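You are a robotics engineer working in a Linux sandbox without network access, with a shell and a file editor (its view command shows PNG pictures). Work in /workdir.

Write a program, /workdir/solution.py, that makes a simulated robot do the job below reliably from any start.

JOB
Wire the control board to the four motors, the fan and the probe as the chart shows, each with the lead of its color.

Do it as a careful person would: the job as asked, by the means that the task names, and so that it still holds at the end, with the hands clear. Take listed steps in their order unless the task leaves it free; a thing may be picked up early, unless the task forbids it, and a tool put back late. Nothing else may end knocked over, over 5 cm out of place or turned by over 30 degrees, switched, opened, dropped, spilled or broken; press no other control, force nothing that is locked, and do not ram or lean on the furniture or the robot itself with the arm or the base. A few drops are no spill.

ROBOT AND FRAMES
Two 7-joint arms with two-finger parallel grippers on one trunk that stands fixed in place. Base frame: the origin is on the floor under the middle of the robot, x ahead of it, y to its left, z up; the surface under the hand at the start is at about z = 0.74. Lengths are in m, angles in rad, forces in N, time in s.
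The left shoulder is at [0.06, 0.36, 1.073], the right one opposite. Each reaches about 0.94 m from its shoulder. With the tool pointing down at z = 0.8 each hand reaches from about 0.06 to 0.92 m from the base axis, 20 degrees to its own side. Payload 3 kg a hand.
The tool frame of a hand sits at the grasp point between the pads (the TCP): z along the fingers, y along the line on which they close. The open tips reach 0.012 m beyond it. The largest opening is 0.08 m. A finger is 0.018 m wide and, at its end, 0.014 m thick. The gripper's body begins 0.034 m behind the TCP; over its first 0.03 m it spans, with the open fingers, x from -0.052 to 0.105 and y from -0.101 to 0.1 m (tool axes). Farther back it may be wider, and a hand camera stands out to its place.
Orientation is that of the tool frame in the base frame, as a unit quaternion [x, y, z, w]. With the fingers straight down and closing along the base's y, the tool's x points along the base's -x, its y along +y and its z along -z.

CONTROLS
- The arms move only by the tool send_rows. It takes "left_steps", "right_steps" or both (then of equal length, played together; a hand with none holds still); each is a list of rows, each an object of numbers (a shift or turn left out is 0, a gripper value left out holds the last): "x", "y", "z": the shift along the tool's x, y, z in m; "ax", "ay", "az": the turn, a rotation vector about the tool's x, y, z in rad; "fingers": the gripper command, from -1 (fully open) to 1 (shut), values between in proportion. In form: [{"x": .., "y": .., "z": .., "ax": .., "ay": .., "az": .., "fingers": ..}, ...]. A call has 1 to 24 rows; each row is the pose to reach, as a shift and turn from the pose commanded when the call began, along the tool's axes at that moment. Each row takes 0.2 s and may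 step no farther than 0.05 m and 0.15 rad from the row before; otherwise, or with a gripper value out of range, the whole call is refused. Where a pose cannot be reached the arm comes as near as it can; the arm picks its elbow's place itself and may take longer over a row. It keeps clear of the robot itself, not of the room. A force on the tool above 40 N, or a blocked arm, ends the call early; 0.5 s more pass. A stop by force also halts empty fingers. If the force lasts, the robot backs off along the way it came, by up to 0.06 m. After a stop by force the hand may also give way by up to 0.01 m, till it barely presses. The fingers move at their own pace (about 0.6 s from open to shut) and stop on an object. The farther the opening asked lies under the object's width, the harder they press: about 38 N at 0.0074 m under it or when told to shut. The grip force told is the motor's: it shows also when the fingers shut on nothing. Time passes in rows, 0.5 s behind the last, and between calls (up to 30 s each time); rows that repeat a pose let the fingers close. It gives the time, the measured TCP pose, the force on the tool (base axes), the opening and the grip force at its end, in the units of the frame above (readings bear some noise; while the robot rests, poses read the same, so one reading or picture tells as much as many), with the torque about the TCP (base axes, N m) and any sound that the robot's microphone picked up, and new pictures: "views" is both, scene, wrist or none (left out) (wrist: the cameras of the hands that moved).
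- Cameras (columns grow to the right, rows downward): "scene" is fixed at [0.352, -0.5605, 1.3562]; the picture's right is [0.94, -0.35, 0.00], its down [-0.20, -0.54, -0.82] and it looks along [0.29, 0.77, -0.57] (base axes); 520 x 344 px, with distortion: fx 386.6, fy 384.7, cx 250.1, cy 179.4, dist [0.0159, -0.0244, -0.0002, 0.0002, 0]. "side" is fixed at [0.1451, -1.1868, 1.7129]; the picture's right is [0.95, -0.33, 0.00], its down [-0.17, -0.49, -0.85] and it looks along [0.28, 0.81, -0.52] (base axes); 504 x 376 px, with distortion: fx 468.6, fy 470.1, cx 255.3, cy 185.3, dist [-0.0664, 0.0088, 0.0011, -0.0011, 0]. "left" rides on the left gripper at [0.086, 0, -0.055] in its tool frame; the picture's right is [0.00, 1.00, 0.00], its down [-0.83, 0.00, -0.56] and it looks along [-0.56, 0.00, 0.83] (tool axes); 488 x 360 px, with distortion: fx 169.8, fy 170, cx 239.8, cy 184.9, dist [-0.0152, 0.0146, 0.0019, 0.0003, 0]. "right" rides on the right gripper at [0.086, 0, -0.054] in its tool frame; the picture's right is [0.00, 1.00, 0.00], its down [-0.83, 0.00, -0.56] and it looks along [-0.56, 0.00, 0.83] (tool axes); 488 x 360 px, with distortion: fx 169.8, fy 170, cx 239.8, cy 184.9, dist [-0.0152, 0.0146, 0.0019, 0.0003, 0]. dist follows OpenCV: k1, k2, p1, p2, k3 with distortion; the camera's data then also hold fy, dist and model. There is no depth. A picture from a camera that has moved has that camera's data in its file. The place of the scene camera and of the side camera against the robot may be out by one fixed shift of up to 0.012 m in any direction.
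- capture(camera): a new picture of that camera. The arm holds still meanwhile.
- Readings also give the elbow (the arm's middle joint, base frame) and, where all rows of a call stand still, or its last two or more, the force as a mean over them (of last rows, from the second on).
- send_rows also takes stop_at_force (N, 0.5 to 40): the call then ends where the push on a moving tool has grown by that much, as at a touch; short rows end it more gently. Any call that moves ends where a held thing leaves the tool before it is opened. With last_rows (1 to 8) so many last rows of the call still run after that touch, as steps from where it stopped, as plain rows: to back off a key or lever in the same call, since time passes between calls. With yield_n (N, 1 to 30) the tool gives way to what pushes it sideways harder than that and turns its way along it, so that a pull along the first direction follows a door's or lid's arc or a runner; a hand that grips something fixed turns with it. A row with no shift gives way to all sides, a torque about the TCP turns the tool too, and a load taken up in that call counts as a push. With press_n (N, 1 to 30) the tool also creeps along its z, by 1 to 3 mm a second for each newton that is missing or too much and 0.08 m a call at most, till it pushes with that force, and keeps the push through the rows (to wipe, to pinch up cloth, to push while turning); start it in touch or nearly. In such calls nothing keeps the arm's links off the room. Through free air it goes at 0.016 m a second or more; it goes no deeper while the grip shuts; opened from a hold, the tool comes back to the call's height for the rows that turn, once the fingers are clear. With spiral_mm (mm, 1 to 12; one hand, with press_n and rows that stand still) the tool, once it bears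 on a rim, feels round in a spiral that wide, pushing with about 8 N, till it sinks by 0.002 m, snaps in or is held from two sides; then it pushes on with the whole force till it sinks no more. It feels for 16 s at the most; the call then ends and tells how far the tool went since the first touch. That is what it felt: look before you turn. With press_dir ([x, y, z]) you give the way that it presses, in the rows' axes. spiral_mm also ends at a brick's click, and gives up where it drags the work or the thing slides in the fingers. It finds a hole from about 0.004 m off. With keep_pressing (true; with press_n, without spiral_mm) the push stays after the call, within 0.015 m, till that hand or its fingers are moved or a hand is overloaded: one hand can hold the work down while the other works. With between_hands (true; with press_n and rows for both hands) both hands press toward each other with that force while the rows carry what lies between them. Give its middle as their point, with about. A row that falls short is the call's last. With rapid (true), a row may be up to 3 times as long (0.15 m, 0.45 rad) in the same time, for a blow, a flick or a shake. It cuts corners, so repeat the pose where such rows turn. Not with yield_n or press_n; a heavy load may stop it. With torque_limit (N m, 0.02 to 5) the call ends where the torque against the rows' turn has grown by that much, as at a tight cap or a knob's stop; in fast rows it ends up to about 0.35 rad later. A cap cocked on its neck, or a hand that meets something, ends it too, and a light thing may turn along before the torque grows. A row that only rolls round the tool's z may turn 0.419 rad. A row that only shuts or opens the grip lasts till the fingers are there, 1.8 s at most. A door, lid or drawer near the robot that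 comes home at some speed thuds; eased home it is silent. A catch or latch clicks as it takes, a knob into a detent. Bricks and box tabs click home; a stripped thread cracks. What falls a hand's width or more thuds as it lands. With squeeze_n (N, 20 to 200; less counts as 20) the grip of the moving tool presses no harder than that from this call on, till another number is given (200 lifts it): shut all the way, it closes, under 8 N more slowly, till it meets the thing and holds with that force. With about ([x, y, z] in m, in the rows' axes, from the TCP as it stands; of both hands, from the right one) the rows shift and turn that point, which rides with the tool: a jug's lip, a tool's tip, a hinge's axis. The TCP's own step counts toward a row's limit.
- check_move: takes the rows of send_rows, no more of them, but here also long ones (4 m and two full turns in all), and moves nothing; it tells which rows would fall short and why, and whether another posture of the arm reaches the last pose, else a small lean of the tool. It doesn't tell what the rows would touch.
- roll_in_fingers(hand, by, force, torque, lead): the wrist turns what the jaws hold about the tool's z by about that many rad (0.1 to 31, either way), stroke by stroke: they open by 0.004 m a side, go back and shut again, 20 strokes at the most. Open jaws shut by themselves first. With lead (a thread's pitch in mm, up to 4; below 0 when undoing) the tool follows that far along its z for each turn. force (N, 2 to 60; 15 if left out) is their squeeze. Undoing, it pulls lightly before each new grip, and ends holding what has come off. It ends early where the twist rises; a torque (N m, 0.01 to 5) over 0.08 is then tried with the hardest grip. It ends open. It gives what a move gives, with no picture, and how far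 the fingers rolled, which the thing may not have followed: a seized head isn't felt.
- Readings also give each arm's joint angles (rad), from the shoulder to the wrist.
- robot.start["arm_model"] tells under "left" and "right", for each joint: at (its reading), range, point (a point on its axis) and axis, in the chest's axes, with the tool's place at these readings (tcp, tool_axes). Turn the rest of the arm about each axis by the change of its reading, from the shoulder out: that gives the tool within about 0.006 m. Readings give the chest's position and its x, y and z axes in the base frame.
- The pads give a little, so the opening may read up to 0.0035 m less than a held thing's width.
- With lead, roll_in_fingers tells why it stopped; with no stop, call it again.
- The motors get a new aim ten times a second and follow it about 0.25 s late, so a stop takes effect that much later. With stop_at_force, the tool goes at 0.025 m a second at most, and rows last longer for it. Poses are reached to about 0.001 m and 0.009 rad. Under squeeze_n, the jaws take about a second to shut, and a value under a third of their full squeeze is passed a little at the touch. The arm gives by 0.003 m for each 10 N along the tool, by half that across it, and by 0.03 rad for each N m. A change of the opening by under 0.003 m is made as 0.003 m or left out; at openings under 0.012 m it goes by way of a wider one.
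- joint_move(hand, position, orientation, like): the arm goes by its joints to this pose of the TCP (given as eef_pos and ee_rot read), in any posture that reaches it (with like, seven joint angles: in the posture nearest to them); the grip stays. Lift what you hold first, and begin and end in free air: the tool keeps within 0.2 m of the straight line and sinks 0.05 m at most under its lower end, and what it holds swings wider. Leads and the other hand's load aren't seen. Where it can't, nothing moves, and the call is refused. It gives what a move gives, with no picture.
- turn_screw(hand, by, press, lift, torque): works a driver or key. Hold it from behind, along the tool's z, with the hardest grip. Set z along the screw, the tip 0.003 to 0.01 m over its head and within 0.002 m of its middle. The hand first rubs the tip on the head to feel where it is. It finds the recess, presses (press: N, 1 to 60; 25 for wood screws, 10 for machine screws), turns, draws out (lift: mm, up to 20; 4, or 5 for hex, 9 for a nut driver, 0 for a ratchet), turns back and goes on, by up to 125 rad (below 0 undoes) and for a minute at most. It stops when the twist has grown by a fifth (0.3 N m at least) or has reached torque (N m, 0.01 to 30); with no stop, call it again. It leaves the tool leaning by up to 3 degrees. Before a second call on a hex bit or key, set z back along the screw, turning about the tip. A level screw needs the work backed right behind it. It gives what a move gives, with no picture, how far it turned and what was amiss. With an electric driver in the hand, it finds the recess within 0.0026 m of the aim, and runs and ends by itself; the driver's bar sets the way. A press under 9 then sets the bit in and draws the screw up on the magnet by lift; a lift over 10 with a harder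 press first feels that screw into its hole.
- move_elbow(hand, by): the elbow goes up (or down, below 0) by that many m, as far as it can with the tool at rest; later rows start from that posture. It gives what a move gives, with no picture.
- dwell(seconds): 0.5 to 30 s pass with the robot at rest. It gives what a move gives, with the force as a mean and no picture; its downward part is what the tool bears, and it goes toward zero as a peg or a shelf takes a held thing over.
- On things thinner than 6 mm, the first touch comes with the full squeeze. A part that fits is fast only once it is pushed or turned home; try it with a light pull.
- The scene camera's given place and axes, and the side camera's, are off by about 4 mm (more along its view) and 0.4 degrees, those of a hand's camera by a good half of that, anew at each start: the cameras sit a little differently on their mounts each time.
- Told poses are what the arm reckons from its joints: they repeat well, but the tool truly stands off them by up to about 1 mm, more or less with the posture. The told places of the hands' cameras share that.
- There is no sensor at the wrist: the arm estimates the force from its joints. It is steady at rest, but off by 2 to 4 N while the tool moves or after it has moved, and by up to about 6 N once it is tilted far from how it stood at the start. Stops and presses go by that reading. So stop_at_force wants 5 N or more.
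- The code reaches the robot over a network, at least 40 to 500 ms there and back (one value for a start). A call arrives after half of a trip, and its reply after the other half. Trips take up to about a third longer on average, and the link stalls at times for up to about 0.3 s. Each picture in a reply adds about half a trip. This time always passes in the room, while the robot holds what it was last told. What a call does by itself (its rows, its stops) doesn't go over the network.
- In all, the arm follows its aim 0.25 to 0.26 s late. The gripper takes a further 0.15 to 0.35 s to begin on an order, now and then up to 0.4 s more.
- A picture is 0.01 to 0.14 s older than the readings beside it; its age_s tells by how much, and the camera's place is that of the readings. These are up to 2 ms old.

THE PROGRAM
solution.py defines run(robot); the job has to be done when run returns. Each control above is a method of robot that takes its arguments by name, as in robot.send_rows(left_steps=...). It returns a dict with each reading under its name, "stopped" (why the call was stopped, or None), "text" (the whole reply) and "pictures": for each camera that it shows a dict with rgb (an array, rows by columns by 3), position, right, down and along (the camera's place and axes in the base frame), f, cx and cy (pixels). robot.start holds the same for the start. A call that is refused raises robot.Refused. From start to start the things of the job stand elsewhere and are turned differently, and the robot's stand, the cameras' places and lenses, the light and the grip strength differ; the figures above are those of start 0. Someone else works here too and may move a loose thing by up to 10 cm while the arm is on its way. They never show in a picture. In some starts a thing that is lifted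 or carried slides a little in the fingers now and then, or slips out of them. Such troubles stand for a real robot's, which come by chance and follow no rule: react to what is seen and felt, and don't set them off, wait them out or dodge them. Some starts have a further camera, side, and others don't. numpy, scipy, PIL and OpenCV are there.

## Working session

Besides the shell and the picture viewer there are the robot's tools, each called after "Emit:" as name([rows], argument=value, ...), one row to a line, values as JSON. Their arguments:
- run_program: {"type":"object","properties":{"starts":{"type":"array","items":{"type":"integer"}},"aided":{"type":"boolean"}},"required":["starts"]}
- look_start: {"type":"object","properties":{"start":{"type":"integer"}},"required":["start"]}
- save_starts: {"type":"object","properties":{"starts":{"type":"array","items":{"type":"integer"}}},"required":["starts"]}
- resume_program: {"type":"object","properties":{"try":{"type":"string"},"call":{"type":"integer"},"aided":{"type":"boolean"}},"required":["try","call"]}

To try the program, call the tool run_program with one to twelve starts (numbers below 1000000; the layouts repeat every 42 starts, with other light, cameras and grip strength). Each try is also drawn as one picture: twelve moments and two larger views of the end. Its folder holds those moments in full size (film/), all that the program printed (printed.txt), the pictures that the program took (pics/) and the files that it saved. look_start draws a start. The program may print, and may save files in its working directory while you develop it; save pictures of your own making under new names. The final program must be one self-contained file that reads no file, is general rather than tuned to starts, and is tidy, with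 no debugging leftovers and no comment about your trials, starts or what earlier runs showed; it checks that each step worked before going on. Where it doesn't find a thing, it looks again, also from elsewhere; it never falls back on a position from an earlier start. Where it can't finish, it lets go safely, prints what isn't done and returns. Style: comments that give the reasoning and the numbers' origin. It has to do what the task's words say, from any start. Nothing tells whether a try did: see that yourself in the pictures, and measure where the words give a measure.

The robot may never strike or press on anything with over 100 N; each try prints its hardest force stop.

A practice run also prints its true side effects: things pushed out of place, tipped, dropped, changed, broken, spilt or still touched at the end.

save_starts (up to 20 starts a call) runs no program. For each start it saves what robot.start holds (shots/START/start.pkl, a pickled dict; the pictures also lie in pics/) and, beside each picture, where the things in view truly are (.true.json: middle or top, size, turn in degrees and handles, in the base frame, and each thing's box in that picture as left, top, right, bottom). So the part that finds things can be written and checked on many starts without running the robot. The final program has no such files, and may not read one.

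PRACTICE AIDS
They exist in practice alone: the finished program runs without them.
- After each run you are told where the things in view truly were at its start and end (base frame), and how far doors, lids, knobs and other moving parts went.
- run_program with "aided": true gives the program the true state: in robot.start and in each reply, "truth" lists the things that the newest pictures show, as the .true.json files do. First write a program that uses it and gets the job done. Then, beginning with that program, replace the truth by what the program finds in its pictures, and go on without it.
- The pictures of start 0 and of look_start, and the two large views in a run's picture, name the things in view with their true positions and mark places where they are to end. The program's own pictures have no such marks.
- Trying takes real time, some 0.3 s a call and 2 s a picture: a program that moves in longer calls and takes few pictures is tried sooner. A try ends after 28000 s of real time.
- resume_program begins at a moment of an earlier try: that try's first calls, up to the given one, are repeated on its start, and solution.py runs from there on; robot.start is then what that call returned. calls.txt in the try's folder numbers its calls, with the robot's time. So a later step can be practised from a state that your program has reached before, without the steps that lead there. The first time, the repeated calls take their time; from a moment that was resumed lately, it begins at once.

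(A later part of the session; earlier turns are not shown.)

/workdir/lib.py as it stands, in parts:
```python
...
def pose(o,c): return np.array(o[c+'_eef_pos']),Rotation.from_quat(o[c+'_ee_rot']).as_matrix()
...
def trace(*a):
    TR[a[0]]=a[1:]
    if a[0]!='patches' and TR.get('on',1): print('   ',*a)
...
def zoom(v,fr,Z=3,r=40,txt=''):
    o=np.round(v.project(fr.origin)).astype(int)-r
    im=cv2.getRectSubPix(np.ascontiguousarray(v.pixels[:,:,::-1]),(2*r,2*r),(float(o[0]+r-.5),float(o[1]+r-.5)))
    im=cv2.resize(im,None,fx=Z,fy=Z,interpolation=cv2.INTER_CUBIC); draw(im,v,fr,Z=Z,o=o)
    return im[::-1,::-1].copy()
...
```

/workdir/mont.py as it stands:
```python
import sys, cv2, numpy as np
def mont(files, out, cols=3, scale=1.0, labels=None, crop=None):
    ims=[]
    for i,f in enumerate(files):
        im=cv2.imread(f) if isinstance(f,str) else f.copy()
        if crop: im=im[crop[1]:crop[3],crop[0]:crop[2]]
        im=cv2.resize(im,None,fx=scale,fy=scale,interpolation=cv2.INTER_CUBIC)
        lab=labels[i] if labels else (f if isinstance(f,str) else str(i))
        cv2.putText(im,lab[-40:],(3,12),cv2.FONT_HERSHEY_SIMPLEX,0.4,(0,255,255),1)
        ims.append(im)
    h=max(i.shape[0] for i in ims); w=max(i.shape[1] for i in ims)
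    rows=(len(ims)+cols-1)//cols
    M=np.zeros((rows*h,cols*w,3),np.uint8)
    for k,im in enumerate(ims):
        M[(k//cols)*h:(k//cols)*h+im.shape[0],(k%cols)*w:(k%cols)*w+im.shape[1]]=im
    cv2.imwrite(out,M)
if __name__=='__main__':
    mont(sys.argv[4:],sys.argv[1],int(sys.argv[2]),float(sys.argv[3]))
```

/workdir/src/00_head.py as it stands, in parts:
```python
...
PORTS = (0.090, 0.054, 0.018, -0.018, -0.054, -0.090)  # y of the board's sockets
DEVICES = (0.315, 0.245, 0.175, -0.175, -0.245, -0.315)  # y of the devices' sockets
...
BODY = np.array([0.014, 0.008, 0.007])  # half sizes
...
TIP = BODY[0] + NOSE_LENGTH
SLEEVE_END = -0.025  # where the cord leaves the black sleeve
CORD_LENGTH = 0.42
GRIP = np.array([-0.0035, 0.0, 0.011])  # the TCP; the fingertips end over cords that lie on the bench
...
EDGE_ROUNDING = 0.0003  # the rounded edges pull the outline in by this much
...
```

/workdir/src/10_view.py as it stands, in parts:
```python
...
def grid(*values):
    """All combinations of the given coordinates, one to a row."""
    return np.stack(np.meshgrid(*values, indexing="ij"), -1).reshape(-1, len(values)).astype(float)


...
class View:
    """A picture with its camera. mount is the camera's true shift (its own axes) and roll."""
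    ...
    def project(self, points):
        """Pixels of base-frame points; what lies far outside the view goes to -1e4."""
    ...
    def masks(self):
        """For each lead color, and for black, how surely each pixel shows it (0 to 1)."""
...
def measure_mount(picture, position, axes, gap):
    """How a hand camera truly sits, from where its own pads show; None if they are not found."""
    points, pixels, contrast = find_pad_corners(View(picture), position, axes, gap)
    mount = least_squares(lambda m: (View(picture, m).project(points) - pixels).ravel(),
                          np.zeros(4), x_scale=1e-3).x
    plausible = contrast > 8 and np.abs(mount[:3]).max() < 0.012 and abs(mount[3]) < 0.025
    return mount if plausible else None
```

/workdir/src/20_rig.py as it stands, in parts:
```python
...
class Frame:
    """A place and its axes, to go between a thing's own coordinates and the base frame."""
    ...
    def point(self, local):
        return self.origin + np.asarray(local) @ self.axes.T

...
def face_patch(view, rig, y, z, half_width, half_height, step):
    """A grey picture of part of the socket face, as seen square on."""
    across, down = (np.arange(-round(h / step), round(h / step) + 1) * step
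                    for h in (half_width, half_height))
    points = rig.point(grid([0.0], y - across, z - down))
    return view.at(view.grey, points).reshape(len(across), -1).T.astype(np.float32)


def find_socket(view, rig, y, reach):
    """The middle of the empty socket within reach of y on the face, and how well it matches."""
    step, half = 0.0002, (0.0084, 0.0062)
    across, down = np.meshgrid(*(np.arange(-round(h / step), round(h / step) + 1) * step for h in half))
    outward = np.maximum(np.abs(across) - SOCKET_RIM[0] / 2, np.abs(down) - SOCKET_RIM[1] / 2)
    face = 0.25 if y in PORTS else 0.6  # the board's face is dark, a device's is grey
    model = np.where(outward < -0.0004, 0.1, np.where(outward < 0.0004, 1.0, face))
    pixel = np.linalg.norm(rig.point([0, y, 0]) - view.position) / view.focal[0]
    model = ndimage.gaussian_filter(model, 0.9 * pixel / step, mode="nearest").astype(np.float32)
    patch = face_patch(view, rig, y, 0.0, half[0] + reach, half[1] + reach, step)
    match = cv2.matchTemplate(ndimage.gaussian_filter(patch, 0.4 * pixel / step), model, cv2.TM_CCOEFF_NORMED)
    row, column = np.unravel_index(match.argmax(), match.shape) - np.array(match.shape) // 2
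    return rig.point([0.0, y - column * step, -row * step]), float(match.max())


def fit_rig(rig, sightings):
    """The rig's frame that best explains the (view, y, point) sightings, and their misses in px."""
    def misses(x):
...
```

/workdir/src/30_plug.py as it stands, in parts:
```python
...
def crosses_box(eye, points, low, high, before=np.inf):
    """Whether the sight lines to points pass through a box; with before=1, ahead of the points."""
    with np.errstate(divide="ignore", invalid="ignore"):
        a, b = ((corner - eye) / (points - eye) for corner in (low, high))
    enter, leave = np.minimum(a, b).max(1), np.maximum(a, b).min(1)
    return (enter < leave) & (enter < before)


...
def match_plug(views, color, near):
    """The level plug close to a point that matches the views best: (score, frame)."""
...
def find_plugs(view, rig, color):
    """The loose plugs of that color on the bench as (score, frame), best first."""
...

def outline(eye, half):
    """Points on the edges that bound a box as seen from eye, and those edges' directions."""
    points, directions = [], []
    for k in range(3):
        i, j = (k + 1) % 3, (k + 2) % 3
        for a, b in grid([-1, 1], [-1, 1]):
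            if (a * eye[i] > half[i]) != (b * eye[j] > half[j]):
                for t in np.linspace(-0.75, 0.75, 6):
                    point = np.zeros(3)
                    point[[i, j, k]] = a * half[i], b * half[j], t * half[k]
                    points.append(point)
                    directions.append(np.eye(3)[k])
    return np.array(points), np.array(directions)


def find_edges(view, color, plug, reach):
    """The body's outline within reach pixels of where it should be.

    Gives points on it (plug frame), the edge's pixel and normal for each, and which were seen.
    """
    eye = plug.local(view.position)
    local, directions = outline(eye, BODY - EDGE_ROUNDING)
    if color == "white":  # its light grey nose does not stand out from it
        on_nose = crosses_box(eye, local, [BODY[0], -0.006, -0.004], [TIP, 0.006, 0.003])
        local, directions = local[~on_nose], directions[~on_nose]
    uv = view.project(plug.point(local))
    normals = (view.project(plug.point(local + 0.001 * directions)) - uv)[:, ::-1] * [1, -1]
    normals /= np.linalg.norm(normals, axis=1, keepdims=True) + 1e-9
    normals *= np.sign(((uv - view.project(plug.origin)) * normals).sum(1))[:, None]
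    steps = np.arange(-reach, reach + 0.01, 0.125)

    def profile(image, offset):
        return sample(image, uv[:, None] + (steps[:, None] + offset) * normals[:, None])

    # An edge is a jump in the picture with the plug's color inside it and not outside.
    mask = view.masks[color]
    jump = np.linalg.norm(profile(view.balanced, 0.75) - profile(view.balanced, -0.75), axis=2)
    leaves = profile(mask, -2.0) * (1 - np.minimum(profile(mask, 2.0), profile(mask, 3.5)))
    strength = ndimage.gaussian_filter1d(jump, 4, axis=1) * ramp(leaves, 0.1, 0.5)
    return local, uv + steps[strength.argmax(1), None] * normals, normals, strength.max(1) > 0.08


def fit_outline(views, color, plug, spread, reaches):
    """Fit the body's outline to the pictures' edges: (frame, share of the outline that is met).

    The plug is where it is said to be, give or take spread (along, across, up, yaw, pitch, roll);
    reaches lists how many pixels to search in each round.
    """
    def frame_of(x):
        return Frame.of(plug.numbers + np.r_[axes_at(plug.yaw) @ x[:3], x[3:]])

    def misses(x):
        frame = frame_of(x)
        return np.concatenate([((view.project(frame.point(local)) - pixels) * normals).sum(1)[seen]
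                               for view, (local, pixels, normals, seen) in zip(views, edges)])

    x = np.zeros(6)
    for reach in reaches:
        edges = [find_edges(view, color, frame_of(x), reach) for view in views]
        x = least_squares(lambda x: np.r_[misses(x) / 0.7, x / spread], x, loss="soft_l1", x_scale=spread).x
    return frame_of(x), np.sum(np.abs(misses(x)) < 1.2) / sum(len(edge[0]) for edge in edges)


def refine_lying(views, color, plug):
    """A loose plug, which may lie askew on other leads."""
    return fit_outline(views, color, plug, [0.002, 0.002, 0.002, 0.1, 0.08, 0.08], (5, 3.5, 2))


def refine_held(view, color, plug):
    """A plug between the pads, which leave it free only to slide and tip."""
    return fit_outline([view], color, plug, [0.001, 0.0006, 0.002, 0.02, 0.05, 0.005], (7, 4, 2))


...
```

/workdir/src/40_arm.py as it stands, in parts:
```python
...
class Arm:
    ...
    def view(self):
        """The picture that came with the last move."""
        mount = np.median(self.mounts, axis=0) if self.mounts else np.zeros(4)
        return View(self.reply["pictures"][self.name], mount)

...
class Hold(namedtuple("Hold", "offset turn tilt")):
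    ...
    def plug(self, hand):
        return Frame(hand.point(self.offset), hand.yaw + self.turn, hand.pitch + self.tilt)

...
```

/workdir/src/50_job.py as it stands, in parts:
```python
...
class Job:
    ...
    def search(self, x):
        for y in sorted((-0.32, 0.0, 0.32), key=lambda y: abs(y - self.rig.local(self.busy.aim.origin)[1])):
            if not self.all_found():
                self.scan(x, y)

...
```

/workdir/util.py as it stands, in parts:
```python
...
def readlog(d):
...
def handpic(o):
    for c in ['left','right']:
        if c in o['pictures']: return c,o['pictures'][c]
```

```bash
cd /workdir; cat >> lib.py <<'E'
import re,functools
class Run:
    def __init__(s,name):
        r,st=name.split('_'); s.d=f'runs/{int(r):03d}_start{st}'; s.L=L=readlog(s.d); s.T=open(s.d+'/trace.txt').read(); s.M={}
        for c in ['left','right']:
            m=[]
            for n,o in L.items():
                if len(m)<7 and c in o['pictures'] and o[c+'_finger_gap']>0.078:
                    k=measure_mount(o['pictures'][c],*pose(o,c),o[c+'_finger_gap'])
                    if k is not None: m.append(k)
            s.M[c]=np.median(m,0)
        m=re.search(r'rig \[(.*?)\] (\S+)',s.T); s.rig=Frame(np.array(m.group(1).split(),float)/1000,float(m.group(2)))
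    def V(s,n): c,p=handpic(s.L[n]); return View(p,s.M[c])
    def hand(s,n):
        p,R=pose(s.L[n],handpic(s.L[n])[0]); y,pi,r=Rotation.from_matrix(R@np.diag([-1,1,-1])).as_euler('ZYX'); return Frame(p,y,-pi,r)
    def lying(s):
        for m in re.finditer(r'\[(\d+)\] lying (\w+) \[(.*?)\] \[(.*?)\]',s.T):
            yield int(m.group(1)),m.group(2),Frame(s.rig.point(np.array(m.group(3).split(),float)/1000),*np.radians(np.array(m.group(4).split(),float)))
    def held(s):
        for m in re.finditer(r'\[(\d+)\] (CONNECT (\w+) (\S+)|held)',s.T):
            if m.group(3): c=m.group(3); y=min(PORTS+DEVICES,key=lambda k:abs(k-float(m.group(4))))
            else: yield int(m.group(1)),c,y
E
python - <<'E'
from lib import *
ims=[];lab=[]
R=Run('9_0')
for n,c,f in R.lying():
    if n in (91,124):
        for k in (2,1,0):
            v=R.V(n-k); ims.append(zoom(v,f,Z=4,r=30)); lab.append(f'{n-k}')
        for k in (2,1,0):
            v=R.V(n-k); v.pixels=(np.dstack([v.masks['white'],v.masks['white'],v.masks['black']])*255).astype(np.uint8); ims.append(zoom(v,f,Z=4,r=30)); lab.append('mask')
for name,ns in [('9_10',(137,194,229)),('9_23',(110,)),('9_0',(96,207))]:
    R=Run(name)
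    for n in ns:
        v=R.V(n); o=np.round(v.project(R.hand(n).point([0,0,-0.004]))).astype(int)
        ims.append(cv2.resize(v.pixels[o[1]-30:o[1]+30,o[0]-30:o[0]+30][::-1,::-1,::-1],None,fx=4,fy=4,interpolation=cv2.INTER_CUBIC)); lab.append(f'{name} {n}')
mont(ims,'tmp/m.png',6,1,labels=lab)
E
```

```text
(no output)
```

View /workdir/tmp/m.png

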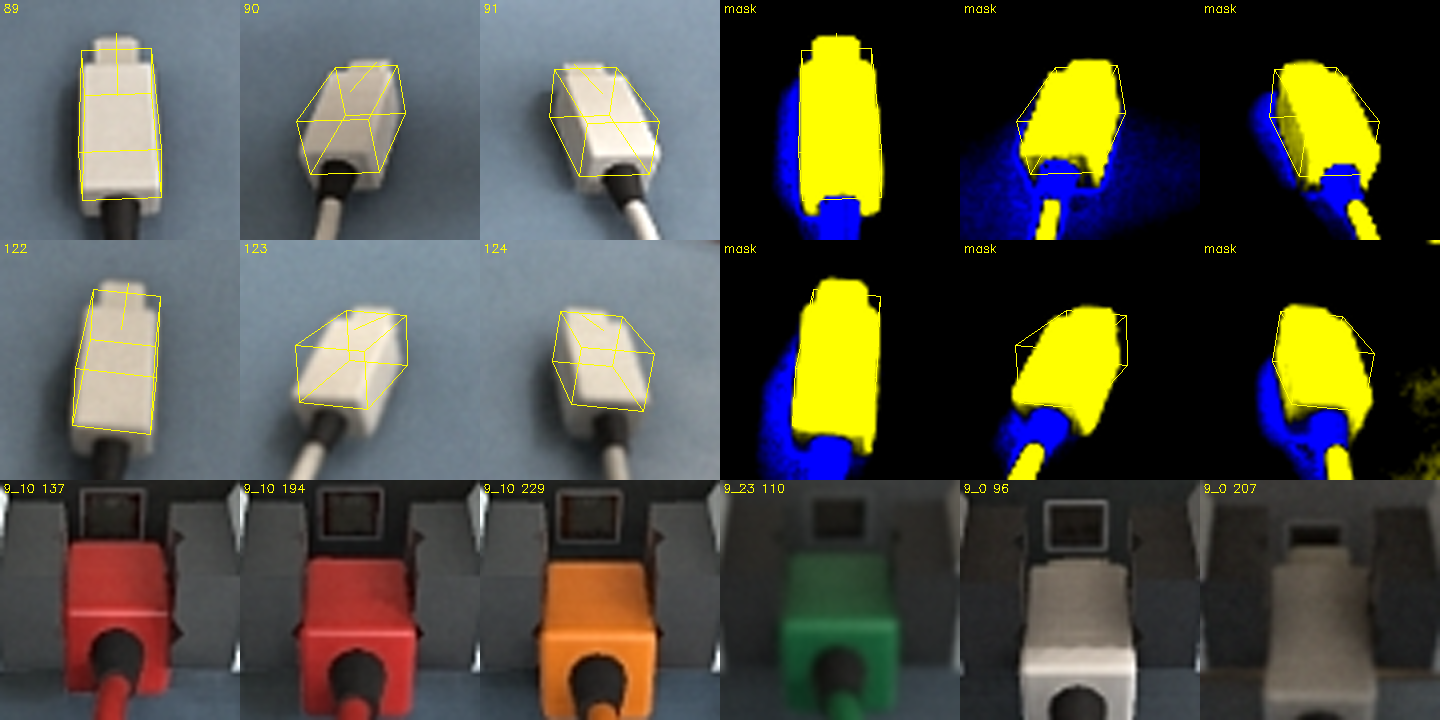

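```bash
cd /workdir; python - <<'E'
s=open('src/30_plug.py').read()
a=s.index('def outline'); b=s.index('    uv = view.project(plug.point(local))\n    normals')
s=s[:a]+'''def box_outline(eye, low, high, count):
    """Points on the edges that bound a box as seen from eye, each with its edge's direction."""
    middle, half = np.add(low, high) / 2, np.subtract(high, low) / 2
    rows = []
    for k in range(3):
        i, j = (k + 1) % 3, (k + 2) % 3
        for a, b in grid([-1, 1], [-1, 1]):
            if (a * (eye - middle)[i] > half[i]) != (b * (eye - middle)[j] > half[j]):
                for t in np.linspace(-0.8, 0.8, count):
                    point = middle.copy()
                    point[[i, j, k]] += a * half[i], b * half[j], t * half[k]
                    rows.append(np.r_[point, np.eye(3)[k]])
    return np.array(rows)


def plug_outline(eye, color):
    """The outline of what shows the plug's color, in its frame: (points, directions)."""
    body = (EDGE_ROUNDING - BODY, BODY - EDGE_ROUNDING)
    rows = box_outline(eye, *body, 6)
    if color == "white":  # the light grey nose does not stand out from this body
        nose = box_outline(eye, *NOSE_BOX, 3)
        rows = np.r_[rows[~crosses_box(eye, rows[:, :3], *NOSE_BOX)], nose[~crosses_box(eye, nose[:, :3], *body)]]
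    rows = rows[~crosses_box(eye, rows[:, :3], *SLEEVE_BOX)]
    return rows[:, :3], rows[:, 3:]


def find_edges(view, color, plug, reach):
    """A plug's outline within reach pixels of where it should be.

    Gives points on it (plug frame), the edge's pixel and normal for each, and which were seen.
    """
    local, directions = plug_outline(plug.local(view.position), color)
'''+s[b:]
s=s.replace('''    x = np.zeros(6)
    for reach in reaches:
        edges = [find_edges(view, color, frame_of(x), reach) for view in views]
        x = least_squares(lambda x: np.r_[misses(x) / 0.7, x / spread], x, loss="soft_l1", x_scale=spread).x
''','''    x = np.zeros(6)
    for reach in reaches:
        edges = [find_edges(view, color, frame_of(x), reach) for view in views]
        x = least_squares(lambda x: np.r_[misses(x) / 0.7, x / spread], x, loss="soft_l1", x_scale=spread).x
''').replace("0.1, 0.08, 0.08], (5, 3.5, 2))","0.1, 0.08, 0.08], (3.5, 2.5, 1.5))")
open('src/30_plug.py','w').write(s)
s=open('src/00_head.py').read()
s=s.replace('''CORD_LENGTH =''','''NOSE_BOX = ([BODY[0], -0.005, -0.003], [TIP - 0.0003, 0.005, 0.003])
SLEEVE_BOX = ([SLEEVE_END - 0.01, -0.004, -0.003], [-BODY[0], 0.004, 0.003])  # with the cord's start
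CORD_LENGTH =''')
open('src/00_head.py','w').write(s)
s=open('src/20_rig.py').read()
a=s.index('    face = 0.25 if y in PORTS'); b=s.index('    row, column = np.unravel')
s=s[:a]+'''    pixel = np.linalg.norm(rig.point([0, y, 0]) - view.position) / view.focal[0]
    patch = face_patch(view, rig, y, 0.0, half[0] + reach, half[1] + reach, step)
    patch = ndimage.gaussian_filter(patch, 0.4 * pixel / step)
    match = -1.0
    # The board's face is dark and a device's is grey; light may or may not fall into the hole.
    for hole, face in grid([0.1, 0.3], [0.25 if y in PORTS else 0.6]):
        model = np.where(outward < -0.0004, hole, np.where(outward < 0.0004, 1.0, face))
        model = ndimage.gaussian_filter(model, 0.9 * pixel / step, mode="nearest").astype(np.float32)
        match = np.maximum(match, cv2.matchTemplate(patch, model, cv2.TM_CCOEFF_NORMED))
'''+s[b:]
open('src/20_rig.py','w').write(s)
E
cat > t_fit.py <<'E'
from lib import *
import sys
A=[];H=[]
for name in sys.argv[1:]:
    R=Run(name)
    for n,c,f in R.lying():
        V=[R.V(n-k) for k in (2,1,0)]; F=[p for s,p in find_plugs(V[0],R.rig,c)]
        if not F: continue
        p=min(F,key=lambda p:np.linalg.norm(p.origin-f.origin)); t=time.time(); sc,p=match_plug(V,c,p.origin); g,met=refine_lying(V,c,p)
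        row=np.r_[p.local(g.origin)*1000,(R.rig.local(g.origin)[2]+0.023)*1000,np.degrees([g.pitch,g.roll]),sc,met]; A.append(row)
        if c=='white' or abs(row[4])>5: print(name,n,c,row.round(1)[:6],row[6:])
    for n,c,y in R.held():
        v=R.V(n); h=R.hand(n); p=Frame(h.origin-GRIP,h.yaw); g,met=refine_held(v,c,p); s,m=find_socket(v,R.rig,y,0.004)
        row=np.r_[(g.origin-p.origin)*1000,np.degrees(g.pitch),met,(R.rig.local(s)-[0,y,0])[1:]*1000,m]; H.append(row)
        if met<0.65 or m<0.7: print('  held',name,n,c,row)
print(np.percentile(A,[5,50,95],axis=0)); print(np.percentile(H,[5,50,95],axis=0))
E
python t_fit.py 9_0 9_7 9_10 9_23
```

```text
9_0 91 white [-1.3  1.2  0.4  0.4 -0.8 -0.8] [0.96 0.94]
9_0 124 white [-1.6  0.7  0.5  0.5 -0.5  1.1] [0.96 0.78]
9_0 171 white [ 0.5 -0.5  0.2  4.2 15.3 -2.3] [0.92 0.85]
9_0 202 white [-0.1 -0.3 -1.1  2.9 10.2  1.4] [0.97 0.86]
  held 9_0 129 white [ 7.28 -0.31  0.06  0.17  0.62  0.4   1.2   0.78]
  held 9_0 207 white [ 0.54 -0.79  2.33  0.61  0.41 -0.    3.4   0.61]
9_7 43 white [-0.6  0.8 -0.1 -0.1 -0.7 -1.6] [0.96 0.88]
9_7 168 white [-2.3  0.4  1.   1.  -0.9 -0.4] [0.96 0.91]
9_7 212 white [-2.   0.3  0.9  0.9 -0.   1.1] [0.96 0.85]
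9_7 241 white [-0.2  0.3 -2.5  1.5 -3.8 -0.7] [0.88 0.93]
9_7 255 white [ -2.8  -0.1   2.3   2.3  -7.4 -10.4] [0.77 0.86]
9_7 275 white [ 2.   1.3 -0.1 12.9 -1.6  4.5] [0.42 0.12]
9_10 13 white [-0.4 -0.5 -0.2 -0.2 -0.7 -1.6] [0.97 0.98]
9_10 238 white [-1.8  1.   0.5  0.5 -0.3  0.4] [0.98 0.97]
9_10 303 red [-1.1  0.6  1.4  1.4 -5.6 -1.2] [0.89 0.95]
  held 9_10 137 red [ 6.24 -0.41  1.81  1.01  0.78  4.   -1.4   0.48]
  held 9_10 161 green [-1.04 -0.18  1.35 -1.23  0.88 -0.2   0.2   0.7 ]
  held 9_10 194 red [-0.25 -0.46  0.98  0.59  0.94 -0.4   0.2   0.58]
  held 9_10 229 orange [ 0.22 -0.11 -0.17  1.49  1.   -0.4  -0.2   0.6 ]
  held 9_10 280 orange [ 0.33 -0.18  0.2   1.48  1.   -0.2   0.2   0.67]
  held 9_10 294 blue [ 0.26 -0.52  0.39 -0.01  0.91 -0.4   0.2   0.54]
  held 9_10 308 red [ 0.25 -0.44  0.47  0.27  0.94 -0.4   0.2   0.57]
9_23 46 blue [-1.4  0.1  1.7  1.7 -8.4  1. ] [0.77 0.91]
9_23 75 white [ 0.1  0.7 -1.2 -1.2 -0.5 -1.2] [0.98 0.95]
9_23 121 blue [-2.6 -0.   1.5  1.5 -7.   0.3] [0.8  0.88]
9_23 191 blue [ -1.1   0.6   2.7   2.7 -11.1  18. ] [0.68 0.89]
9_23 254 blue [-0.9  2.2  1.3  1.3 15.2 -6. ] [0.56 0.5 ]
9_23 280 white [ 0.6  0.2 -0.3 -0.3 -4.4 -1.3] [0.9  0.94]
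  held 9_23 110 green [ 0.48 -0.26  0.54 -0.5   0.56  0.2  -0.2   0.89]
  held 9_23 147 green [ 0.35 -0.07  0.35 -0.55  0.44  0.4  -0.4   0.85]
  held 9_23 228 green [ 0.04 -0.5   0.35  1.19  0.62  0.4  -0.4   0.87]
[[-1.92 -0.57 -0.99 -0.82 -6.22 -2.36  0.74  0.75]
 [-0.45 -0.01 -0.11 -0.06 -1.67  0.35  0.93  0.95]
 [ 0.46  1.04  1.42  2.45  1.57  2.48  0.97  0.99]]
[[-1.24 -0.54 -1.75 -0.84  0.6  -0.4  -0.49  0.57]
 [-0.05 -0.18  0.37  1.09  0.94  0.    0.1   0.8 ]
 [ 5.97  0.21  1.64 16.75  1.    0.67  1.09  0.91]]
```

```bash
cd /workdir; ls; wc -l src/*; cat src/00_head.py src/10_view.py
```

```text
ba0.py
base0.py
build.py
devlog.py
lib.py
mont.py
pics
runs
sh.py
shots
show.py
solution.py
src
start0
t_elbow.py
t_fit.py
t_plug.py
t_rig.py
tmp
tr.py
tr.sh
util.py
   51 src/00_head.py
  135 src/10_view.py
  183 src/20_rig.py
  191 src/30_plug.py
  111 src/40_arm.py
  356 src/50_job.py
 1027 total
"""Wire a control board to four motors, a fan and a probe as the chart behind them shows."""
from collections import Counter, namedtuple
from functools import cached_property

import cv2
import numpy as np
from scipy import ndimage
from scipy.optimize import least_squares, linear_sum_assignment
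from scipy.spatial.transform import Rotation

UP = np.array([0.0, 0.0, 1.0])

# The hand. Sizes are from the robot's description, or measured in its own camera's pictures.
LEAN = np.radians(15)
MOST_YAW = np.radians(115)
WIDE_OPEN = 0.08
HOVER = 0.088  # TCP over the bench: the fingers clear seated plugs, the hand's body clears the rig
PAD_CORNER = (0.0098, 0.0089, -0.0053)  # tool frame; y counts from the pad's gripping face

# The rig, measured in rectified close-ups. Its frame: origin on the socket face in the middle of
# the board, at socket height; x into the face, y to the left, z up.
TABLE_ABOUT = 0.74
SOCKET_HEIGHT = 0.030
SOCKET_RIM = (0.0124, 0.0090)  # the thin bright rim round each socket
PORTS = (0.090, 0.054, 0.018, -0.018, -0.054, -0.090)  # y of the board's sockets
DEVICES = (0.315, 0.245, 0.175, -0.175, -0.245, -0.315)  # y of the devices' sockets
LABEL_RISE = 0.019  # a label's middle over its socket
PCB_SIZE, PCB_MIDDLE = (0.218, 0.072), (0.044, 0.0, 0.023)
NAMES = ("X", "Y", "Z", "E", "FAN", "PROBE")
CHART_NAMES = ("X MOTOR", "Y MOTOR", "Z MOTOR", "E MOTOR", "FAN", "PROBE")

# Colors, once a picture is scaled so that the bench top reads TABLE_RGB:
# hue and its tolerance in degrees, and the saturation half way between bench or wood and plastic.
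TABLE_RGB = np.array([0.90, 1.0, 1.065], np.float32)
HUES = {"red": (3, 11, 0.52), "orange": (24, 10, 0.60), "yellow": (46, 11, 0.60),
        "green": (139, 28, 0.38), "blue": (214, 14, 0.52)}
COLORS = (*HUES, "white")

# A plug, measured in close-ups. Its frame: origin in the middle of the colored body, x to the nose.
BODY = np.array([0.014, 0.008, 0.007])  # half sizes
NOSE_LENGTH = 0.009
TIP = BODY[0] + NOSE_LENGTH
SLEEVE_END = -0.025  # where the cord leaves the black sleeve
NOSE_BOX = ([BODY[0], -0.005, -0.003], [TIP - 0.0003, 0.005, 0.003])
SLEEVE_BOX = ([SLEEVE_END - 0.01, -0.004, -0.003], [-BODY[0], 0.004, 0.003])  # with the cord's start
CORD_LENGTH = 0.42
GRIP = np.array([-0.0035, 0.0, 0.011])  # the TCP; the fingertips end over cords that lie on the bench
AROUND_PLUG = 0.028  # finger opening: 6 mm to spare on each side
EDGE_ROUNDING = 0.0003  # the rounded edges pull the outline in by this much
PLANK = (-0.008, 0.365)  # front edge and half length of the plank under the rig
FINGER_ROW = 222  # the fingertips begin past this row of a hand's picture


# ---------------------------------------------------------------------------- geometry, pictures
def unit(angle):
    """The level direction at that bearing."""
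    return np.array([np.cos(angle), np.sin(angle), 0.0])


def wrap(angle):
    return (angle + np.pi) % (2 * np.pi) - np.pi


def axes_at(yaw, pitch=0.0, roll=0.0):
    """Axes (columns) ahead, left and up of a thing at that bearing, its front raised by pitch."""
    return Rotation.from_euler("ZYX", [yaw, -pitch, roll]).as_matrix()


def grid(*values):
    """All combinations of the given coordinates, one to a row."""
    return np.stack(np.meshgrid(*values, indexing="ij"), -1).reshape(-1, len(values)).astype(float)


def sample(image, uv, outside=0.0):
    """The image's values at the pixels uv (any leading shape), interpolated."""
    if image.ndim == 3:
        return np.stack([sample(image[..., c], uv, outside) for c in range(image.shape[2])], -1)
    return ndimage.map_coordinates(image, [uv[..., 1], uv[..., 0]], order=1, cval=outside)


def ramp(x, zero, one):
    """A soft threshold: 0 at x = zero, 1 at x = one."""
    return np.clip((x - zero) / (one - zero), 0.0, 1.0)


class View:
    """A picture with its camera. mount is the camera's true shift (its own axes) and roll."""

    def __init__(self, picture, mount=np.zeros(4), table_rgb=None):
        told = np.array([picture["right"], picture["down"], picture["along"]], float)
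        self.position = np.asarray(picture["position"], float) + mount[:3] @ told
        self.axes = axes_at(mount[3]).T @ told
        self.focal = np.array([picture["f"], picture.get("fy", picture["f"])])
        self.centre = np.array([picture["cx"], picture["cy"]])
        self.dist = np.asarray(picture.get("dist", np.zeros(5)), float)
        self.pixels = picture["rgb"]
        if table_rgb is not None:
            self.table_rgb = table_rgb

    def project(self, points):
        """Pixels of base-frame points; what lies far outside the view goes to -1e4."""
        p = (np.asarray(points) - self.position) @ self.axes.T
        x, y = (p[..., i] / np.maximum(p[..., 2], 1e-4) for i in (0, 1))
        k1, k2, p1, p2, k3 = self.dist
        r2 = x * x + y * y
        gain = 1 + r2 * (k1 + r2 * (k2 + r2 * k3))
        bent = np.stack([x * gain + 2 * p1 * x * y + p2 * (r2 + 2 * x * x),
                         y * gain + p1 * (r2 + 2 * y * y) + 2 * p2 * x * y], -1)
        return np.where(r2[..., None] < 4.0, bent * self.focal + self.centre, -1e4)

    def at(self, image, points, outside=0.0):
        """The values that a per-pixel map has where these points appear."""
        return sample(image, self.project(points), outside)

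    @cached_property
    def rgb(self):
        return self.pixels.astype(np.float32)

    @cached_property
    def grey(self):
        return self.rgb.mean(2)

    @cached_property
    def table_rgb(self):
        """The bench's color. It fills the first rows, which look down past the fingers."""
        height, width = self.grey.shape
        return np.median(self.rgb[:height * 2 // 5:2, width // 6:-width // 6:2], axis=(0, 1))

    @cached_property
    def balanced(self):
        return (self.rgb + 1) * TABLE_RGB / (self.table_rgb + 1)

    @cached_property
    def masks(self):
        """For each lead color, and for black, how surely each pixel shows it (0 to 1)."""
        hue, saturation, value = cv2.split(cv2.cvtColor(self.balanced, cv2.COLOR_RGB2HSV))
        masks = {}
        for color, (middle, tolerance, least) in HUES.items():
            off = np.abs((hue - middle + 180) % 360 - 180)
            masks[color] = (ramp(off, tolerance + 2, tolerance - 2) * ramp(value, 0.12, 0.25)
                            * ramp(saturation, least - 0.08, least + 0.08))
        # The bench stays bluish even where it shines, white plastic is warm even in shade.
        warmth = (self.balanced[..., 0] - self.balanced[..., 2]) / value
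        masks["white"] = (ramp(warmth + 0.15 * np.maximum(value - 1.2, 0), -0.04, 0.05)
                          * ramp(value, 0.7, 1.0) * ramp(saturation, 0.38, 0.28))
        masks["black"] = ramp(value, 0.75, 0.45) * ramp(warmth, -0.22, -0.08) * ramp(saturation, 0.6, 0.4)
        return masks


def find_pad_corners(view, position, axes, gap):
    """Where the corner between black pad and light finger shows: (points, pixels, contrast).

    Both edges at that corner have the finger behind them, so the background does not matter.
    """
    points, pixels, contrasts = [], [], []
    for side in (-1, 1):
        corner = np.array([PAD_CORNER[0], side * (gap / 2 + PAD_CORNER[1]), PAD_CORNER[2]])
        edges = []
        for along in ([0, 0, 1], [-1, 0, 0]):
            line = corner + np.outer(np.linspace(0.002, 0.015, 12), along)
            uv = view.project(position + line @ axes.T)
            normal = (uv[-1] - uv[0])[::-1] * [1, -1]
            edges.append((uv, normal * side * np.sign(normal[0]) / np.linalg.norm(normal)))
        shift = np.zeros(2)
        for reach, step, half in ((18, 1.0, 1.5), (1.5, 0.1, 0.8)):
            steps = np.arange(-reach, reach + step / 2, step)
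            shifts = (shift + grid(steps, steps))[:, None]
            score = 1.0
            for uv, normal in edges:
                rise = (sample(view.grey, uv + shifts + half * normal)
                        - sample(view.grey, uv + shifts - half * normal))
                score = score * np.maximum(rise.mean(1) - rise.std(1), 0)
            shift = shifts[score.argmax(), 0]
        points.append(position + axes @ corner)
        pixels.append(view.project(points[-1]) + shift)
        contrasts.append(np.sqrt(score.max()))
    return np.array(points), np.array(pixels), min(contrasts)


def measure_mount(picture, position, axes, gap):
    """How a hand camera truly sits, from where its own pads show; None if they are not found."""
    points, pixels, contrast = find_pad_corners(View(picture), position, axes, gap)
    mount = least_squares(lambda m: (View(picture, m).project(points) - pixels).ravel(),
                          np.zeros(4), x_scale=1e-3).x
    plausible = contrast > 8 and np.abs(mount[:3]).max() < 0.012 and abs(mount[3]) < 0.025
    return mount if plausible else None
```

```bash
cd /workdir; cat src/20_rig.py
```

```text
# ------------------------------------------------------------------------ the rig and the chart
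class Frame:
    """A place and its axes, to go between a thing's own coordinates and the base frame."""

    def __init__(self, origin, yaw, pitch=0.0, roll=0.0):
        self.origin = np.array(origin, float)
        self.yaw, self.pitch, self.roll = wrap(yaw), pitch, roll
        self.axes = axes_at(yaw, pitch, roll)
        self.ahead = self.axes[:, 0]
        self.numbers = np.r_[self.origin, self.yaw, pitch, roll]

    @classmethod
    def of(cls, numbers):
        return cls(numbers[:3], *numbers[3:])

    def point(self, local):
        return self.origin + np.asarray(local) @ self.axes.T

    def local(self, points):
        return (np.asarray(points) - self.origin) @ self.axes

    def shifted(self, by):
        return Frame(self.origin + by, self.yaw, self.pitch, self.roll)


def find_board(view):
    """The rig's frame, to a few millimetres, from the board's green top; None if not seen."""
    step = 0.002
    xs, ys = np.arange(0.3, 1.1, step), np.arange(-0.6, 0.8, step)
    top = TABLE_ABOUT + SOCKET_HEIGHT + PCB_MIDDLE[2]
    red, green, blue = (view.at(view.rgb, grid(xs, ys, [top])) + 5).T
    mask = ((green > 1.35 * red) & (green > 1.15 * blue)).reshape(len(xs), -1).astype(np.uint8)
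    mask = cv2.morphologyEx(mask, cv2.MORPH_CLOSE, np.ones((9, 9)))  # bridges the heat sinks
    mask = cv2.morphologyEx(mask, cv2.MORPH_OPEN, np.ones((5, 5)))  # drops the green lead
    for outline in cv2.findContours(mask, cv2.RETR_EXTERNAL, cv2.CHAIN_APPROX_NONE)[0]:
        corners = cv2.boxPoints(cv2.minAreaRect(outline))[:, ::-1] * step + [xs[0], ys[0]]
        short, long = sorted(np.diff(corners[:3], axis=0), key=np.linalg.norm)
        if np.allclose([np.linalg.norm(long), np.linalg.norm(short)], PCB_SIZE, atol=0.018):
            yaw = np.arctan(-long[0] / long[1])
            return Frame(np.r_[corners.mean(0), top] - axes_at(yaw) @ PCB_MIDDLE, yaw)
    return None


def face_patch(view, rig, y, z, half_width, half_height, step):
    """A grey picture of part of the socket face, as seen square on."""
    across, down = (np.arange(-round(h / step), round(h / step) + 1) * step
                    for h in (half_width, half_height))
    points = rig.point(grid([0.0], y - across, z - down))
    return view.at(view.grey, points).reshape(len(across), -1).T.astype(np.float32)


def find_socket(view, rig, y, reach):
    """The middle of the empty socket within reach of y on the face, and how well it matches."""
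    step, half = 0.0002, (0.0084, 0.0062)
    across, down = np.meshgrid(*(np.arange(-round(h / step), round(h / step) + 1) * step for h in half))
    outward = np.maximum(np.abs(across) - SOCKET_RIM[0] / 2, np.abs(down) - SOCKET_RIM[1] / 2)
    pixel = np.linalg.norm(rig.point([0, y, 0]) - view.position) / view.focal[0]
    patch = face_patch(view, rig, y, 0.0, half[0] + reach, half[1] + reach, step)
    patch = ndimage.gaussian_filter(patch, 0.4 * pixel / step)
    match = -1.0
    # The board's face is dark and a device's is grey; light may or may not fall into the hole.
    for hole, face in grid([0.1, 0.3], [0.25 if y in PORTS else 0.6]):
        model = np.where(outward < -0.0004, hole, np.where(outward < 0.0004, 1.0, face))
        model = ndimage.gaussian_filter(model, 0.9 * pixel / step, mode="nearest").astype(np.float32)
        match = np.maximum(match, cv2.matchTemplate(patch, model, cv2.TM_CCOEFF_NORMED))
    row, column = np.unravel_index(match.argmax(), match.shape) - np.array(match.shape) // 2
    return rig.point([0.0, y - column * step, -row * step]), float(match.max())


def fit_rig(rig, sightings):
    """The rig's frame that best explains the (view, y, point) sightings, and their misses in px."""
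    def misses(x):
        moved = Frame(rig.origin + x[:3], rig.yaw + x[3])
        return np.concatenate([view.project(moved.point([0, y, 0])) - view.project(point)
                               for view, y, point in sightings])
    # A weak pull to the old frame keeps the fit determined while few sockets are known.
    x = least_squares(lambda x: np.r_[misses(x) / 0.5, x / [0.006, 0.006, 0.004, 0.03]],
                      np.zeros(4), loss="soft_l1", x_scale=1e-3).x
    return Frame(rig.origin + x[:3], rig.yaw + x[3]), np.linalg.norm(misses(x).reshape(-1, 2), axis=1)


def word_shape(patch):
    """Light lettering in a patch, cut to its own box: (whole word, first letter, aspect)."""
    # A light margin that reaches into the patch fills whole rows or columns; letters don't.
    patch = patch - np.maximum(np.percentile(patch, 10, axis=1)[:, None], patch.min(0)[None, :])
    ink = ramp(patch, np.percentile(patch, 25), np.percentile(patch, 99) + 1e-3).astype(np.float32)
    rows, columns = np.nonzero(ink > 0.5)
    if len(rows) < 20:
        return np.zeros(64 * 16), np.zeros(16 * 16), 1.0
    (top, bottom), (left, right) = (np.percentile(i, [0.3, 99.7]).astype(int) for i in (rows, columns))
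    word = ink[top:bottom + 1, left:right + 1]
    shapes = []
    for part, width in ((word, 64), (word[:, :int(0.85 * len(word)) + 1], 16)):
        part = ndimage.gaussian_filter(cv2.resize(part, (width, 16), interpolation=cv2.INTER_AREA), 0.8)
        part = part.ravel() - part.mean()
        shapes.append(part / (np.linalg.norm(part) + 1e-6))
    return shapes[0], shapes[1], word.shape[1] / word.shape[0]


def read_words(patches, words):
    """Which of the words each patch shows, each being used once; None if that is in doubt."""
    models = []
    for word in words:
        canvas = np.zeros((70, 330), np.uint8)
        cv2.putText(canvas, word, (15, 55), cv2.FONT_HERSHEY_SIMPLEX, 1.8, 255, 7, cv2.LINE_AA)
        models.append(word_shape(ndimage.gaussian_filter(canvas.astype(np.float32), 3)))
    likeness = np.array([[a[0] @ b[0] + a[1] @ b[1] - abs(np.log(a[2] / b[2])) for b in models]
                         for a in map(word_shape, patches)])
    rows, chosen = linear_sum_assignment(-likeness)
    best = likeness[rows, chosen]
    # What is lost by swapping any two answers shows how sure the reading is.
    loss = best[:, None] + best[None, :] - likeness[:, chosen] - likeness[:, chosen].T
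    np.fill_diagonal(loss, np.inf)
    trace("read", chosen, best.min(), loss.min())
    return list(chosen) if best.min() > 0.3 and loss.min() > 0.15 else None


def read_labels(rig, views):
    """Name -> y of six sockets, from the labels over them; views holds a view for each y."""
    patches = [face_patch(view, rig, y, LABEL_RISE, 0.017 if y in PORTS else 0.021, 0.0068, 0.0002)
               for y, view in views.items()]
    order = read_words(patches, NAMES)
    return order and {NAMES[i]: y for i, y in zip(order, views)}


def chart_cells(view):
    """The chart's five colored cells from top to bottom: (color, left end, right end) in px."""
    bars = {}
    for color in HUES:
        # Closing fills in the lettering; a cell is a bar some six times as wide as high.
        mask = cv2.morphologyEx((view.masks[color] > 0.3).astype(np.uint8), cv2.MORPH_CLOSE, np.ones((1, 61)))
        bars[color] = []
        for outline in cv2.findContours(mask, cv2.RETR_EXTERNAL, cv2.CHAIN_APPROX_NONE)[0]:
            left, top, width, height = cv2.boundingRect(outline)
            if width > 40 and height > 4 and width > 3 * height:
                u, v = outline[:, 0].T
                # A hand camera hangs upside down: the chart's left is the picture's right.
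                ends = [[u[near].mean(), (v[near].min() + v[near].max()) / 2]
                        for near in (u > left + width - 5, u < left + 4)]
                bars[color].append(np.array(ends))
    if not all(bars.values()):
        return None
    red = max(bars["red"], key=lambda ends: ends[0, 0] - ends[1, 0])
    cells = [(color, *min(found, key=lambda ends: np.abs(ends - red)[:, 0].sum()))
             for color, found in bars.items()]
    return sorted(cells, key=lambda cell: -cell[1][1])


def read_chart(view):
    """The chart's rows as (board port, lead color, device); None if it cannot be read."""
    cells = chart_cells(view)
    if cells is None:
        return None
    ends = np.array([end for cell in cells for end in cell[1:]])

    def patch(to_pixels, row, left, right):
        """Part of a row. Chart units: the color column spans -0.5 to 0.5, rows are 1 apart."""
        across, down = np.arange(left, right, 0.004), np.arange(row - 0.3, row + 0.3, 0.016)
        uv = cv2.perspectiveTransform(grid(across, down)[None], to_pixels)[0]
        return sample(view.grey, uv).reshape(len(across), -1).T

    # The white cell does not stand out from the sheet. Its row is the one that leaves the others
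    # evenly spaced and has a dark port cell beside a light lead cell.
    options = []
    for white in range(6):
        places = np.array([[side, row] for row in range(6) if row != white for side in (-0.5, 0.5)])
        to_pixels = cv2.findHomography(places, ends)[0]
        if to_pixels is not None and np.abs(cv2.perspectiveTransform(places[None], to_pixels)[0] - ends).max() < 3.5:
            light, dark = (np.median(patch(to_pixels, white, *span)) for span in ((-0.45, 0.45), (-1.15, -0.58)))
            options.append((light / (dark + 1), white, to_pixels))
    if not options:
        return None
    _, white, to_pixels = max(options, key=lambda option: option[0])
    colors = [cell[0] for cell in cells]
    colors.insert(white, "white")
    trace("patches", [patch(to_pixels, row, -1.4, 1.5) for row in range(6)])
    ports = read_words([patch(to_pixels, row, -1.17, -0.55) for row in range(6)], NAMES)
    devices = read_words([patch(to_pixels, row, 0.55, 1.19) for row in range(6)], CHART_NAMES)
    if ports is None or devices is None:
        return None
    return [(NAMES[p], color, NAMES[d]) for p, color, d in zip(ports, colors, devices)]
```

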